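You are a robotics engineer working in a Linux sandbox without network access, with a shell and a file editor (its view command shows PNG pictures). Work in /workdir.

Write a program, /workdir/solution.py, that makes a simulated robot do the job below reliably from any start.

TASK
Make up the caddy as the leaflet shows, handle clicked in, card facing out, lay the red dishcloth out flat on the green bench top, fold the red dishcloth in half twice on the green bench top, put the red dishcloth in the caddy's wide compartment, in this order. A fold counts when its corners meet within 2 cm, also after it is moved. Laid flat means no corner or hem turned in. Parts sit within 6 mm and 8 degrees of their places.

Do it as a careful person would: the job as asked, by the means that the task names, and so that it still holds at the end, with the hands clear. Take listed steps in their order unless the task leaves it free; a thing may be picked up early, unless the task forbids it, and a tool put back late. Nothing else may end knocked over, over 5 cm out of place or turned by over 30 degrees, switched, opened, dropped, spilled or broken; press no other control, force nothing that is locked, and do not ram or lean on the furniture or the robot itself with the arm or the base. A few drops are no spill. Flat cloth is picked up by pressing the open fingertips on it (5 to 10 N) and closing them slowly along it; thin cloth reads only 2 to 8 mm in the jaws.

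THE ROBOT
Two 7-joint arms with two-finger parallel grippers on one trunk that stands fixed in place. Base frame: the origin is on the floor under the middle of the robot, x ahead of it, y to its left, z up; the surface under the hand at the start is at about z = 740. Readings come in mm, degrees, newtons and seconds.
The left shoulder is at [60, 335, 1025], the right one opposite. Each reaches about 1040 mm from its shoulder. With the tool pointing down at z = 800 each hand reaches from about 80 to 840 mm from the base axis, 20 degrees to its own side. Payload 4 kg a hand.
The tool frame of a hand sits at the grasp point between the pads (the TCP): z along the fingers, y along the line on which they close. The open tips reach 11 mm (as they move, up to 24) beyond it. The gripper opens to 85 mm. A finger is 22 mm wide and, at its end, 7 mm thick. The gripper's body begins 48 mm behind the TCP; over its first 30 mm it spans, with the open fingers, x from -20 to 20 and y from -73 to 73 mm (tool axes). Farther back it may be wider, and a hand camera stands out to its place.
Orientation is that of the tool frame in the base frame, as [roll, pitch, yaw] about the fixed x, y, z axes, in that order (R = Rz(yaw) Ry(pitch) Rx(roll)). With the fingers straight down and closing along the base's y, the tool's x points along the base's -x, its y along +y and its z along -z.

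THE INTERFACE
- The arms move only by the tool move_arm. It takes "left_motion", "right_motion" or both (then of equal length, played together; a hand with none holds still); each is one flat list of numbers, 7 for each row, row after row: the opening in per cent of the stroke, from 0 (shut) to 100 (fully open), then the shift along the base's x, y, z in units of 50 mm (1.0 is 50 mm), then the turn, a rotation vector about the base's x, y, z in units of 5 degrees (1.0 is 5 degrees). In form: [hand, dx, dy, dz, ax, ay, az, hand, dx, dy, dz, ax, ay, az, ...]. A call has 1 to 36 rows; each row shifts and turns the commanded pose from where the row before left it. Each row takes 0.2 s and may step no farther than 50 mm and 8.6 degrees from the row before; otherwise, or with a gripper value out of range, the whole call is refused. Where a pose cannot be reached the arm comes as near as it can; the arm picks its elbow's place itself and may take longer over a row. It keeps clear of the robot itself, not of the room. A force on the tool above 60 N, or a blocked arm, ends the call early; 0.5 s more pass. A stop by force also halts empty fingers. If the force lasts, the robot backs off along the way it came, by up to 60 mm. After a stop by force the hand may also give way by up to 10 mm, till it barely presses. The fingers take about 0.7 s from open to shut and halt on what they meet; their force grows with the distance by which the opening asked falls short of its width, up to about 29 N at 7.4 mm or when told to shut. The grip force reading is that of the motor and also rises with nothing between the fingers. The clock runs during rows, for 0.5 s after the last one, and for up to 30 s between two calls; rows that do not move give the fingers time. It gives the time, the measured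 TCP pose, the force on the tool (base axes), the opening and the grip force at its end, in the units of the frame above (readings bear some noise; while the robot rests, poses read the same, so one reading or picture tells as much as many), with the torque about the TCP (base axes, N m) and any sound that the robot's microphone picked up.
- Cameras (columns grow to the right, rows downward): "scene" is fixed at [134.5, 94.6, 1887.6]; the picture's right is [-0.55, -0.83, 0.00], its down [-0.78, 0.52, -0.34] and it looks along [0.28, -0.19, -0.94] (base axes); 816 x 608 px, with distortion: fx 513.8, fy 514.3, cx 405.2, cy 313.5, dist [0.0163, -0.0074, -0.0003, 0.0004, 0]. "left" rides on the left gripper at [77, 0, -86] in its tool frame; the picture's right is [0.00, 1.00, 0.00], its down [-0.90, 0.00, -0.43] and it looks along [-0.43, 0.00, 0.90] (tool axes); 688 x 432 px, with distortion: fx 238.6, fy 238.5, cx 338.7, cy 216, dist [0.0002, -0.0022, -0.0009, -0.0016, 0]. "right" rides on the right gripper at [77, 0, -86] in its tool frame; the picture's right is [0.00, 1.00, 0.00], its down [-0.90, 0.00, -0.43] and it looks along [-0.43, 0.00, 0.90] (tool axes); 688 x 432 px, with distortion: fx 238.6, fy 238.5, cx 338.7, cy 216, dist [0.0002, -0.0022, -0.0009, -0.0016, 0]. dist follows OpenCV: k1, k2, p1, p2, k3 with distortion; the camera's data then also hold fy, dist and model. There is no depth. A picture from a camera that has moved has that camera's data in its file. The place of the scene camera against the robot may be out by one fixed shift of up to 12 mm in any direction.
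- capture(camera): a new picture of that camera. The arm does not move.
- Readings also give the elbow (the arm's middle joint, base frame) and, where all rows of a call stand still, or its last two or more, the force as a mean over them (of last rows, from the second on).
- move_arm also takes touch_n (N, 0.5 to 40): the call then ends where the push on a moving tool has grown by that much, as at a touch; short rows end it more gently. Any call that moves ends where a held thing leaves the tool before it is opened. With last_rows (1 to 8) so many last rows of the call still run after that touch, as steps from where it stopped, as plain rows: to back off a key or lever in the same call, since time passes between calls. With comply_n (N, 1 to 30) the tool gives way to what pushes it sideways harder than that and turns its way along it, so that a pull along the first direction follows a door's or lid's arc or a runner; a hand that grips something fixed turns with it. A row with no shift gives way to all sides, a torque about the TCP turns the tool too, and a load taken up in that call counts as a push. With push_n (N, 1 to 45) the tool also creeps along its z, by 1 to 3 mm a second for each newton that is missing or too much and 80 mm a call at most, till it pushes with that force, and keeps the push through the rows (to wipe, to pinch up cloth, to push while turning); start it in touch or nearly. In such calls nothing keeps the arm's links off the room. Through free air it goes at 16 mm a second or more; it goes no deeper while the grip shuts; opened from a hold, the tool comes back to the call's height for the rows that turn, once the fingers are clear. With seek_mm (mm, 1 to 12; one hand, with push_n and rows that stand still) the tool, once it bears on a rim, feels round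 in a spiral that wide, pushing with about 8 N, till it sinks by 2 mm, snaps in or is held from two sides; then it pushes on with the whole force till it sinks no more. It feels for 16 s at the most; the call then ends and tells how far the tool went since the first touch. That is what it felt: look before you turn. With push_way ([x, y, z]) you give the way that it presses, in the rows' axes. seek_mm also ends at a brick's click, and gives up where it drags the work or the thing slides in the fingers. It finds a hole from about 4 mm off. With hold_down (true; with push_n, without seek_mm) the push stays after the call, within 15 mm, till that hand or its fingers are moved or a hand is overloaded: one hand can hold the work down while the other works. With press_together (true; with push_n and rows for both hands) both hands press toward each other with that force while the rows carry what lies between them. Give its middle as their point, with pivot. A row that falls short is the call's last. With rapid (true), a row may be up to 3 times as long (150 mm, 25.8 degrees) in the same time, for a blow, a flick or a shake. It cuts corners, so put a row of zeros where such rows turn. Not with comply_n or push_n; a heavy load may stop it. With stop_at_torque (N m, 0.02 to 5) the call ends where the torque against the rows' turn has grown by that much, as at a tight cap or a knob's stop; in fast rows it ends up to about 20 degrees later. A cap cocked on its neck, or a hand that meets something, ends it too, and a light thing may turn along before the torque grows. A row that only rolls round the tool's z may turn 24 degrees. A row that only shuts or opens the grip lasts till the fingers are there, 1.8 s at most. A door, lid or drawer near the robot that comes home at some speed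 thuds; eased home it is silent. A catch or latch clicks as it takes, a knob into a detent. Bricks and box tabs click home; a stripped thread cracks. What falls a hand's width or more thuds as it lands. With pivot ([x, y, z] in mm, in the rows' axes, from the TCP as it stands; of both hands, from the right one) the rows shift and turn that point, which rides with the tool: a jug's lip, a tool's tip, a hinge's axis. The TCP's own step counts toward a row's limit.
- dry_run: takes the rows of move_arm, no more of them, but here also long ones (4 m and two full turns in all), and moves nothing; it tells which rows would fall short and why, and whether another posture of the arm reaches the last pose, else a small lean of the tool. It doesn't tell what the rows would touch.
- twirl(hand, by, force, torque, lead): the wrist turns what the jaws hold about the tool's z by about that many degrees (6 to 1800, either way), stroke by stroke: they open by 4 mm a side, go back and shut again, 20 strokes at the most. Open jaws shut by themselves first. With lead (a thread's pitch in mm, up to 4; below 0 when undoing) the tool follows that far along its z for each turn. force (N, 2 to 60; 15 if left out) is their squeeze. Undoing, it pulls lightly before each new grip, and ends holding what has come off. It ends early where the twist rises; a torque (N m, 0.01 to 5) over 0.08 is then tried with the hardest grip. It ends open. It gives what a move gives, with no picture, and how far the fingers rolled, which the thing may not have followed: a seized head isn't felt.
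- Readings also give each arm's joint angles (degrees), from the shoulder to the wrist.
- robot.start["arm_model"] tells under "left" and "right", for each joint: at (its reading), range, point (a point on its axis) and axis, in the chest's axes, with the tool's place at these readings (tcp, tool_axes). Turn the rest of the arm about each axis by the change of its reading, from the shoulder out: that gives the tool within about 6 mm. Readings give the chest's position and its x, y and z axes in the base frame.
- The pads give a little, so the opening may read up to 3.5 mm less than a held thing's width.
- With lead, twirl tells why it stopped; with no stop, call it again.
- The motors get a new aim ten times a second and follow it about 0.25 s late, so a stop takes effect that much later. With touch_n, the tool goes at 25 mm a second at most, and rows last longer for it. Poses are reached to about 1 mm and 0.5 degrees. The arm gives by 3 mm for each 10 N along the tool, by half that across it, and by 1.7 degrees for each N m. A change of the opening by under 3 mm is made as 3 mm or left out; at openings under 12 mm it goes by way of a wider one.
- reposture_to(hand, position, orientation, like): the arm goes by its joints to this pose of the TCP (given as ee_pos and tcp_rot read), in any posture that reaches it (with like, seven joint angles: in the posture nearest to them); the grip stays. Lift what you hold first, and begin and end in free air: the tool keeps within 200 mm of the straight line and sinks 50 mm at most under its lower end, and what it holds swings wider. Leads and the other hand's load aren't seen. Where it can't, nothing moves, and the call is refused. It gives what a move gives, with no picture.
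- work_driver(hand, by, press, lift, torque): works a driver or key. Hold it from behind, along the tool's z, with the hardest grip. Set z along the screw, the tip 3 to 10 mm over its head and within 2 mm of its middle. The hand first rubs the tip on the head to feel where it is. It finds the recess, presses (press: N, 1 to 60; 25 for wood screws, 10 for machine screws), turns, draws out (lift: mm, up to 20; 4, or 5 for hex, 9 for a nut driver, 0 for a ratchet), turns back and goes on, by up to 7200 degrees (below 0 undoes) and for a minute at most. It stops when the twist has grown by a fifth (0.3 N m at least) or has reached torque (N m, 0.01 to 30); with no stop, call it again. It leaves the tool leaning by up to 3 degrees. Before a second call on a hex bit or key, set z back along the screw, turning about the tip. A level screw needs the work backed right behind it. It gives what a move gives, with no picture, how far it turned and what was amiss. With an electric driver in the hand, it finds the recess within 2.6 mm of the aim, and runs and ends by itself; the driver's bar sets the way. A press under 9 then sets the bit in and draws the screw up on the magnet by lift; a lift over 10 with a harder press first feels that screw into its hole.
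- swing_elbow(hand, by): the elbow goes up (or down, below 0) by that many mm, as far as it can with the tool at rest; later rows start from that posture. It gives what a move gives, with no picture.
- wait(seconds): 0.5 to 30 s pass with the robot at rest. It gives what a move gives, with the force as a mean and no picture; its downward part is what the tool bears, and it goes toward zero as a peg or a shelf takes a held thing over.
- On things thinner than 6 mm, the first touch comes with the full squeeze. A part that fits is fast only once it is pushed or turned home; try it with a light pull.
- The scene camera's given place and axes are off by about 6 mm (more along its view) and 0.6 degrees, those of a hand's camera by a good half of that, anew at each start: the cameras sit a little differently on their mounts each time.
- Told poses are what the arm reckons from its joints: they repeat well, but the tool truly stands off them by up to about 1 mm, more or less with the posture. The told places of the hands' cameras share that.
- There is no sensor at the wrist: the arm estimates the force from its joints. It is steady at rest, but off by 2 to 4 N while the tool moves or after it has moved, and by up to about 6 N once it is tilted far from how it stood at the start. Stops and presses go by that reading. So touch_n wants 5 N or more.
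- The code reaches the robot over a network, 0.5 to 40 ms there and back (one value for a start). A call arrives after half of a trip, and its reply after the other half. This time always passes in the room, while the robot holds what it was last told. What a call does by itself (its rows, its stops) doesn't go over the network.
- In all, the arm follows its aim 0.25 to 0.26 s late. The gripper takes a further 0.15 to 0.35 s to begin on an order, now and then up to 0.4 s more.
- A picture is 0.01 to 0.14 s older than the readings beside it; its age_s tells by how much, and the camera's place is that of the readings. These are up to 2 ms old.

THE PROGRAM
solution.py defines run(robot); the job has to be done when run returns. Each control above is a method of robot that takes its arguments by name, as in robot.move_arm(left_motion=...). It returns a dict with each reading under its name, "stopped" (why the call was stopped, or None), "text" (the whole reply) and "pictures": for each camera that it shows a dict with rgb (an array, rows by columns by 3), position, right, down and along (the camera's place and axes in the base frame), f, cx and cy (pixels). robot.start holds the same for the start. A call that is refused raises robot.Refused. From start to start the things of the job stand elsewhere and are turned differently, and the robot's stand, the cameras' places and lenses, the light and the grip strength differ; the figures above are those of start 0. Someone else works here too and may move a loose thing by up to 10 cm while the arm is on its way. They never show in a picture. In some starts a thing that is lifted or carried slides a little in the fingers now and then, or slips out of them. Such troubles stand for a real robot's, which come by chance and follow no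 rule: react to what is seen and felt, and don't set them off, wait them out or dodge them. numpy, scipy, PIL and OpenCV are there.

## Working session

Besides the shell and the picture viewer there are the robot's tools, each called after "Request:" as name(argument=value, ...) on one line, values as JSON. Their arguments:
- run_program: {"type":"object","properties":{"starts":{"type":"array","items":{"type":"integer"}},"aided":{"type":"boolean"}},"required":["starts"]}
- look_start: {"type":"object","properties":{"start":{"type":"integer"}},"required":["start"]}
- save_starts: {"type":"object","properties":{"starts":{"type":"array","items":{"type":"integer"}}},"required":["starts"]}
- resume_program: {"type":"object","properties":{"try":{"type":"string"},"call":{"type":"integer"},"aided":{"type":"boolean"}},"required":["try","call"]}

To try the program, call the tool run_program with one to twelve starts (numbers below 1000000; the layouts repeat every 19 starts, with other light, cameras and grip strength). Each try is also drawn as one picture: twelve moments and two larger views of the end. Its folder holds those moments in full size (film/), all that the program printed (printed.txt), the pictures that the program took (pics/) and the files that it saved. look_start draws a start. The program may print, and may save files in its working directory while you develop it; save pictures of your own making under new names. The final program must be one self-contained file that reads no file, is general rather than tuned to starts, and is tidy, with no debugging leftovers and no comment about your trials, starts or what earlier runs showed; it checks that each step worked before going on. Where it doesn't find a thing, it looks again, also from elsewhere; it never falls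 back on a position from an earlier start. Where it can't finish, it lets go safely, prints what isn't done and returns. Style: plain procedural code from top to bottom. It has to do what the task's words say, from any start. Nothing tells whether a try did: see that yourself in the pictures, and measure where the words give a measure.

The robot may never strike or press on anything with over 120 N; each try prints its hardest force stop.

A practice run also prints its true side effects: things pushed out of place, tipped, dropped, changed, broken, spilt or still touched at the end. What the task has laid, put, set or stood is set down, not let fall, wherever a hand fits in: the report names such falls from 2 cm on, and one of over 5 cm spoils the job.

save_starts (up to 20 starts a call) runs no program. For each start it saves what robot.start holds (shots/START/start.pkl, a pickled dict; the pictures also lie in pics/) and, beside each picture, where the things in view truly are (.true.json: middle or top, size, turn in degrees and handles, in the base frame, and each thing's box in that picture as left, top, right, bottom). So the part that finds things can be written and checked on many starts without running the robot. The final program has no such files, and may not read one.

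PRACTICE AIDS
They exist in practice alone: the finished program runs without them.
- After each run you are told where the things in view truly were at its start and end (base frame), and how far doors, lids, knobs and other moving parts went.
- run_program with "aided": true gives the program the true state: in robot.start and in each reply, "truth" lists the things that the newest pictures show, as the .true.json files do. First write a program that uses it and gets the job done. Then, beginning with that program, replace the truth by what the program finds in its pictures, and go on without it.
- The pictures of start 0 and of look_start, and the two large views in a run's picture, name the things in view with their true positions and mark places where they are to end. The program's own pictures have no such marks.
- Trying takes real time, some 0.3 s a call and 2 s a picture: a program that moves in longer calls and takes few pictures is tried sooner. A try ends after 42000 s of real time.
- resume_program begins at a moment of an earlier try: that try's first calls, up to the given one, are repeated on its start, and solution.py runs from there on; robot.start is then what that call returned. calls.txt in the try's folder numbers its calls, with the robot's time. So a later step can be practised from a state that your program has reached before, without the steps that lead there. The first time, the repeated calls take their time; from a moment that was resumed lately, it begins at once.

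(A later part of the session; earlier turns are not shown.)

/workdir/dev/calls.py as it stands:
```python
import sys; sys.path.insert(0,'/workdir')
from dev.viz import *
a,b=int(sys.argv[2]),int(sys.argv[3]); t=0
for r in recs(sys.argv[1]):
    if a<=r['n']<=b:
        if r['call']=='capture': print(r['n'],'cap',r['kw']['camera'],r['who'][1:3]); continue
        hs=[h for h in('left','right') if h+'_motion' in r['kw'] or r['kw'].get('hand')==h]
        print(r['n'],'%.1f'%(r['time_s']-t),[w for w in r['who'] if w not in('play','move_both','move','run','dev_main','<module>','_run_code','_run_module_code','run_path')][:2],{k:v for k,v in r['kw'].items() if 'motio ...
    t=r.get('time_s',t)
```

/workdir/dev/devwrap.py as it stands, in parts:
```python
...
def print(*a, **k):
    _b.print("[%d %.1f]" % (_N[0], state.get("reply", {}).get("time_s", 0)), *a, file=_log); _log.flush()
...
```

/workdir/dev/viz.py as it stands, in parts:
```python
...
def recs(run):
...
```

View /workdir/pics/a.png

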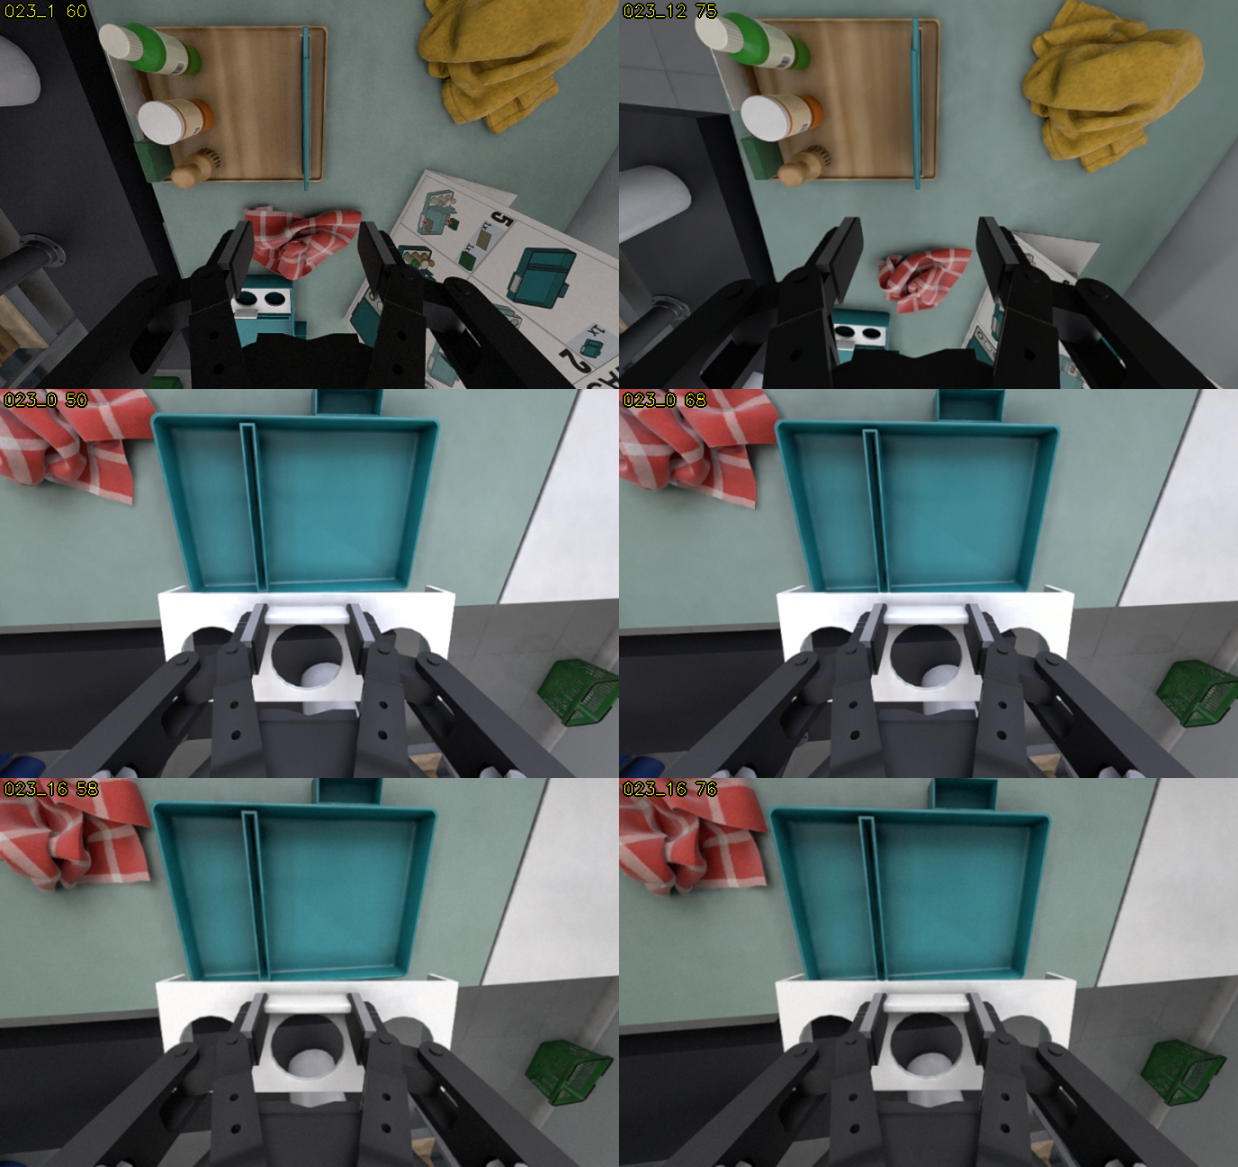

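```bash
cd /workdir; cut -c1-170 runs/023_start16/log.txt | sed 's/array//g' | awk '/calibrate left/{f=1} f' | head -32; python dev/calls.py runs/023_start16 45 49; python - <<'E'
import sys; sys.path.insert(0,'/workdir')
from dev.viz import *
for r in recs('runs/023_start16'):
    if r['n'] in (47,48,49,77,78,79): t=tr(r,'white caddy insert'); print(r['n'],r.get('left_ee_pos'),t and (t['centre'],t['yaw'],t['tilt'],t['foot_top_z']),r['text'][-230:] if r['n'] in (48,49) else '')
E
```

```text
[42 90.5] calibrate left [ 368.1 -316.6  -90.5] 1.00 [-0.   2.3 -4.8  0.1 -0.3  0.2] [-0.6  0.4 -0.5]
[42 90.5] ===== insert
[44 94.2] spot insert [446.5 263.9  -6.1] 0.98 [-1.5 -0.1 -0.1]
[47 100.3] grip insert 50.0 [-1.2  0.3 -0.6 -0.1 -0.  -0.1]
[48 100.3] STOP stopped in row 3 (left hand): the held thing left the tool; the commanded pose is now the measured one
[49 102.4] SLIPPED (([-579. ,   86.2,   84. ]), 0, [746.0, 796.0])
[51 104.3] spot insert [453.8 261.2  -6.1] 0.96 [-1.2 -0.8 -0.1]
[54 110.9] grip insert 50.0 [-1.   0.7 -0.9  0.1  0.1  0.2]
[58 117.8] spot caddy [ 371.7 -316.4  -90.6] 0.55 [ 3.   0.6 -0.6]
[61 124.7] seat insert [ 1.3 -0.6 34.5 -0.3  0.5 -0.2] [ 1.2 -0.1  2.1] (([-106. ,    5.2,   -1. ]), 0, [779.0, 830.0])
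[69 139.0] spot insert [453.9 260.4  -6.5] 0.98 [-1.1  0.4 -0.5]
[72 145.7] grip insert 50.0 [-0.9  0.4  0.2 -0.  -0.2  0. ]
[76 151.9] spot caddy [ 368.3 -316.3  -90.5] 0.78 [-0.5  0.7 -0.5]
[79 158.9] seat insert [-0.2 -0.1 34.6 -0.1  0.3  0.1] [-0.2  1.1  0.8] (([-107. ,   -0.2,    0. ]), 0, [778.0, 829.0])
[87 172.1] spot insert [455.7 258.4  -6.2] 0.98 [-1.3 -0.6 -0.2]
[90 179.0] grip insert 50.0 [-0.  -0.5  0.7  0.   0.2  0.1]
[94 185.1] spot caddy [ 368.9 -317.1  -90.4] 0.81 [-0.3  0.9 -0.4]
[97 194.3] seat insert [ 0.3  0.4  0.5 -0.   0.1 -0.3] [-0.2 -0.3  1.1] (([-107. ,    0.8,    0. ]), 0, [744.0, 794.0])
[102 199.3] spot insert [ 368.8 -210.   -90.5] 0.93 [-1.2  1.  -0.5]
[102 199.3] home insert lean 15 True (([-107. ,    0.8,    0. ]), 0, [744.0, 794.0])
[102 199.3] ===== handle
[104 205.0] spot handle [514.5 279.6  -6.3] 0.86 [ 2.5 22.6 -0.3]
[107 210.9] grip handle 6.1 [-0.1 -0.1  0.4  0.1 -0.2 -0.1]
[111 217.2] spot caddy [ 369.3 -317.4  -90.3] 0.99 [ 0.1  0.6 -0.3]
[114 221.5] seat handle [ 0.4 -0.2 45.6 -0.3 -0.4 -0.1] [-0.2  0.1  3.1] (([-59. , -18.2,  -1. ]), 3, [780.0, 920.0])
[117 224.5] seat handle [ 0.  -1.5 45.4  0.3 -0.5  0. ] [0.1 1.1 2.3] (([-57. , -19.2,   0. ]), 3, [780.0, 920.0])
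[120 227.4] seat handle [-0.9  1.1 45.3  0.2 -0.5  0. ] [-0.3  1.7  0.4] (([-60. , -20.2,   0. ]), 3, [780.0, 919.0])
[123 230.4] seat handle [-0.2 -3.  45.6 -0.2 -0.2 -0.1] [0.5 1.6 1.7] (([-56. , -19.2,   0. ]), 3, [780.0, 920.0])
[126 233.1] seat handle [-0.5  3.  46.1  0.3  0.1  0. ] [-0.4  0.9  0.3] (([-62. , -19.2,   0. ]), 3, [780.0, 921.0])
[134 245.4] spot handle [511.1 249.6  -6.4] 1.00 [-1.9 -9.4 -0.4]
[136 246.8] spot handle [514.7 282.5  -6.4] 0.86 [ 1.7 23.5 -0.4]
[138 248.1] spot handle [510.9 249.7  -6.4] 0.93 [-2.1 -9.3 -0.4]
45 2.3 ['travel', 'go_to'] {} l n7 [470.4, 261.2, 837.9] w72.4 F[2.1, 0.7, 2.5] j 
46 2.0 ['pick_up', 'install'] {'touch_n': 8} l n1 [467.7, 261.8, 801.6] w72.4 F[1.9, 2.1, 1.4] j 
47 1.8 ['grip', 'pick_up'] {} l n1 [467.9, 261.8, 801.6] w50.0 F[0.5, 0.9, 2.7] j 
48 1.4 ['pick_up', 'install'] {} l n3 [469.5, 261.4, 837.9] w38.5 F[0.5, 1.8, -1.3] j stopped in row 3 (left hand): the held thing left 
49 0.7 ['pick_up', 'install'] {} l n1 [468.8, 261.1, 836.8] w0.0 F[1.3, 2.4, -0.5] j 
47 [467.9, 261.8, 801.6] ([448.0, 264.0, 771.0], -6.0, 0, [746.0, 796.0]) 
48 [469.5, 261.4, 837.9] ([455.0, 262.0, 771.0], -6.0, 0, [746.0, 796.0]) ool's z of: [250.0, -240.0]
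chest position: [0.0, -0.0, 1024.8]
chest axes: [[1.0, 0.0, 0.0], [0.0, 1.0, 0.0], [0.0, 0.0, 1.0]]
stopped in row 3 (left hand): the held thing left the tool; the commanded pose is now the measured one
49 [468.8, 261.1, 836.8] ([455.0, 262.0, 771.0], -6.0, 0, [746.0, 796.0]) , 6.3, 95.2, -2.1, 68.0, 2.9]
right_elbow: [169.1, -386.9, 1426.9]
left joints allow a turn about the tool's z of: [250.0, -240.0]
chest position: [0.0, -0.0, 1024.8]
chest axes: [[1.0, 0.0, 0.0], [0.0, 1.0, 0.0], [0.0, 0.0, 1.0]]
77 [369.6, -231.4, 861.0] ([370.0, -211.0, 829.0], -90.0, 0, [804.0, 855.0]) 
78 [369.1, -231.5, 848.6] ([369.0, -211.0, 817.0], -90.0, 0, [791.0, 843.0]) 
79 [368.8, -231.2, 834.8] ([369.0, -211.0, 803.0], -90.0, 0, [778.0, 829.0]) 
```

```bash
cd /workdir; for r in runs/022*; do grep -A4 "===== tub" $r/log.txt | grep "down\|STOP" | cut -c1-140; done; python dev/calls.py runs/023_start17 127 131; python dev/calls.py runs/023_start5 120 135 | grep -A2 "touch_n': 8"; grep "seat\|push\|grip" runs/023_start5/log.txt | sed 's/array//g' | cut -c1-150 | tail -14
```

```text
[110 156.6] down [-0.5 -0.4 -0.2  0.  -0.4  0. ] [-1.1 -0.2 -0.3]
[110 151.8] down [ 0.  -0.5 -1.1  0.1 -0.   0.2] [ 4.  -0.7  0.7]
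[110 157.2] down [-0.5 -0.4 -0.3  0.  -0.1  0.1] [-1.4  1.3 -0.8]
[110 150.8] down [ 0.2 -0.6 -0.1  0.  -0.3 -0. ] [ 1.1 -0.5  1.2]
127 2.1 ['travel', 'go_to'] {} l n5 [356.1, 382.5, 876.7] w69.5 F[0.2, 1.5, 0.2] j 
128 2.1 ['pick_up', 'install'] {'touch_n': 8} l n1 [355.0, 383.0, 847.9] w69.5 F[0.4, 0.1, 2.6] j stopped in row 1 (left hand): the force on the too
129 1.8 ['grip', 'pick_up'] {} l n1 [354.5, 383.0, 848.0] w47.3 F[0.8, 1.3, 1.1] j 
130 1.1 ['pick_up', 'install'] {} l n3 [354.9, 382.2, 877.4] w47.3 F[-0.1, 0.9, -1.4] j 
131 1.3 ['travel', 'pick_up'] {} l n3 [355.2, 382.8, 981.1] w47.3 F[-0.4, 0.9, -2.3] j 
132 1.9 ['pick_up', 'install'] {'touch_n': 8} l n1 [333.5, 462.3, 879.2] w46.4 F[-0.2, 0.6, 0.7] j 
133 1.3 ['grip', 'pick_up'] {} l n1 [333.4, 462.3, 879.2] w24.3 F[-0.1, 0.5, 0.9] j 
134 1.1 ['pick_up', 'install'] {} l n3 [334.3, 462.6, 914.2] w24.3 F[0.6, -0.2, -1.9] j 
[71 140.8] seat handle [ 0.3 -0.1  2.   0.3 -0.   0.1] [-1.   0.8  1.9] (([-58. ,   0.2,   0. ]), 0, [745.0, 875.0])
[72 142.3] push [376.5 -94.4 872.7 180.4  -0.1   0.1] [-0.6  0.4 -0.4] True
[82 156.1] grip brush 31.2 [-0.7 -0.5 -0.6 -0.  -0.2 -0.2]
[89 166.8] seat brush [ 0.4  0.4 28.8 -0.1  0.3 -0.2] [0.8 0.1 0.3] (([-113. ,   66.2,  -90. ]), 1, [773.0, 862.0])
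[92 172.4] seat brush [-1.   1.5 -0.9 -0.1  0.1  0.3] [ 0.3 -0.1  2.1] (([-114. ,   65.2,  -84. ]), 1, [744.0, 833.0])
[102 188.3] grip tub 47.1 [-0.2  0.2  4.6 -0.   0.2  0.2]
[109 197.8] grip tub 47.1 [0.3 0.2 6.7 0.1 0.2 0.4]
[116 207.3] grip tub 47.1 [-0.6 -0.3  5.8 -0.1  0.1  0.2]
[123 219.5] seat tub [-0.3 -0.6  6.5  0.  -0.   0.2] [-0.2  0.3 -0.6] (([-114. ,    1.2,  -94. ]), 1, [744.0, 845.0])
[133 232.4] grip bottle 24.3 [-0.6 -0.2  0.2 -0.   0.2 -0.2]
[140 245.3] seat bottle [-0.4 -0.6  0.7  0.3 -0.   0.1] [0.  0.  0.6] (([-113. ,  -61.8,  -89. ]), 0, [744.0, 873.0])
[150 258.8] grip card 0.8 [ 0.2  0.3  0.   0.1 -0.2  0.2]
[157 273.6] seat card [ 0.4 -0.8 -0.3  0.  -0.1 -0. ] [-0.2  0.2  1.9] (([  51. , -108.8,    0. ]), 0, [752.0, 807.0])
[168 293.0] caddy grip 71.8 [-1.3  0.8 -1.  -0.2  0.4  0. ]
```

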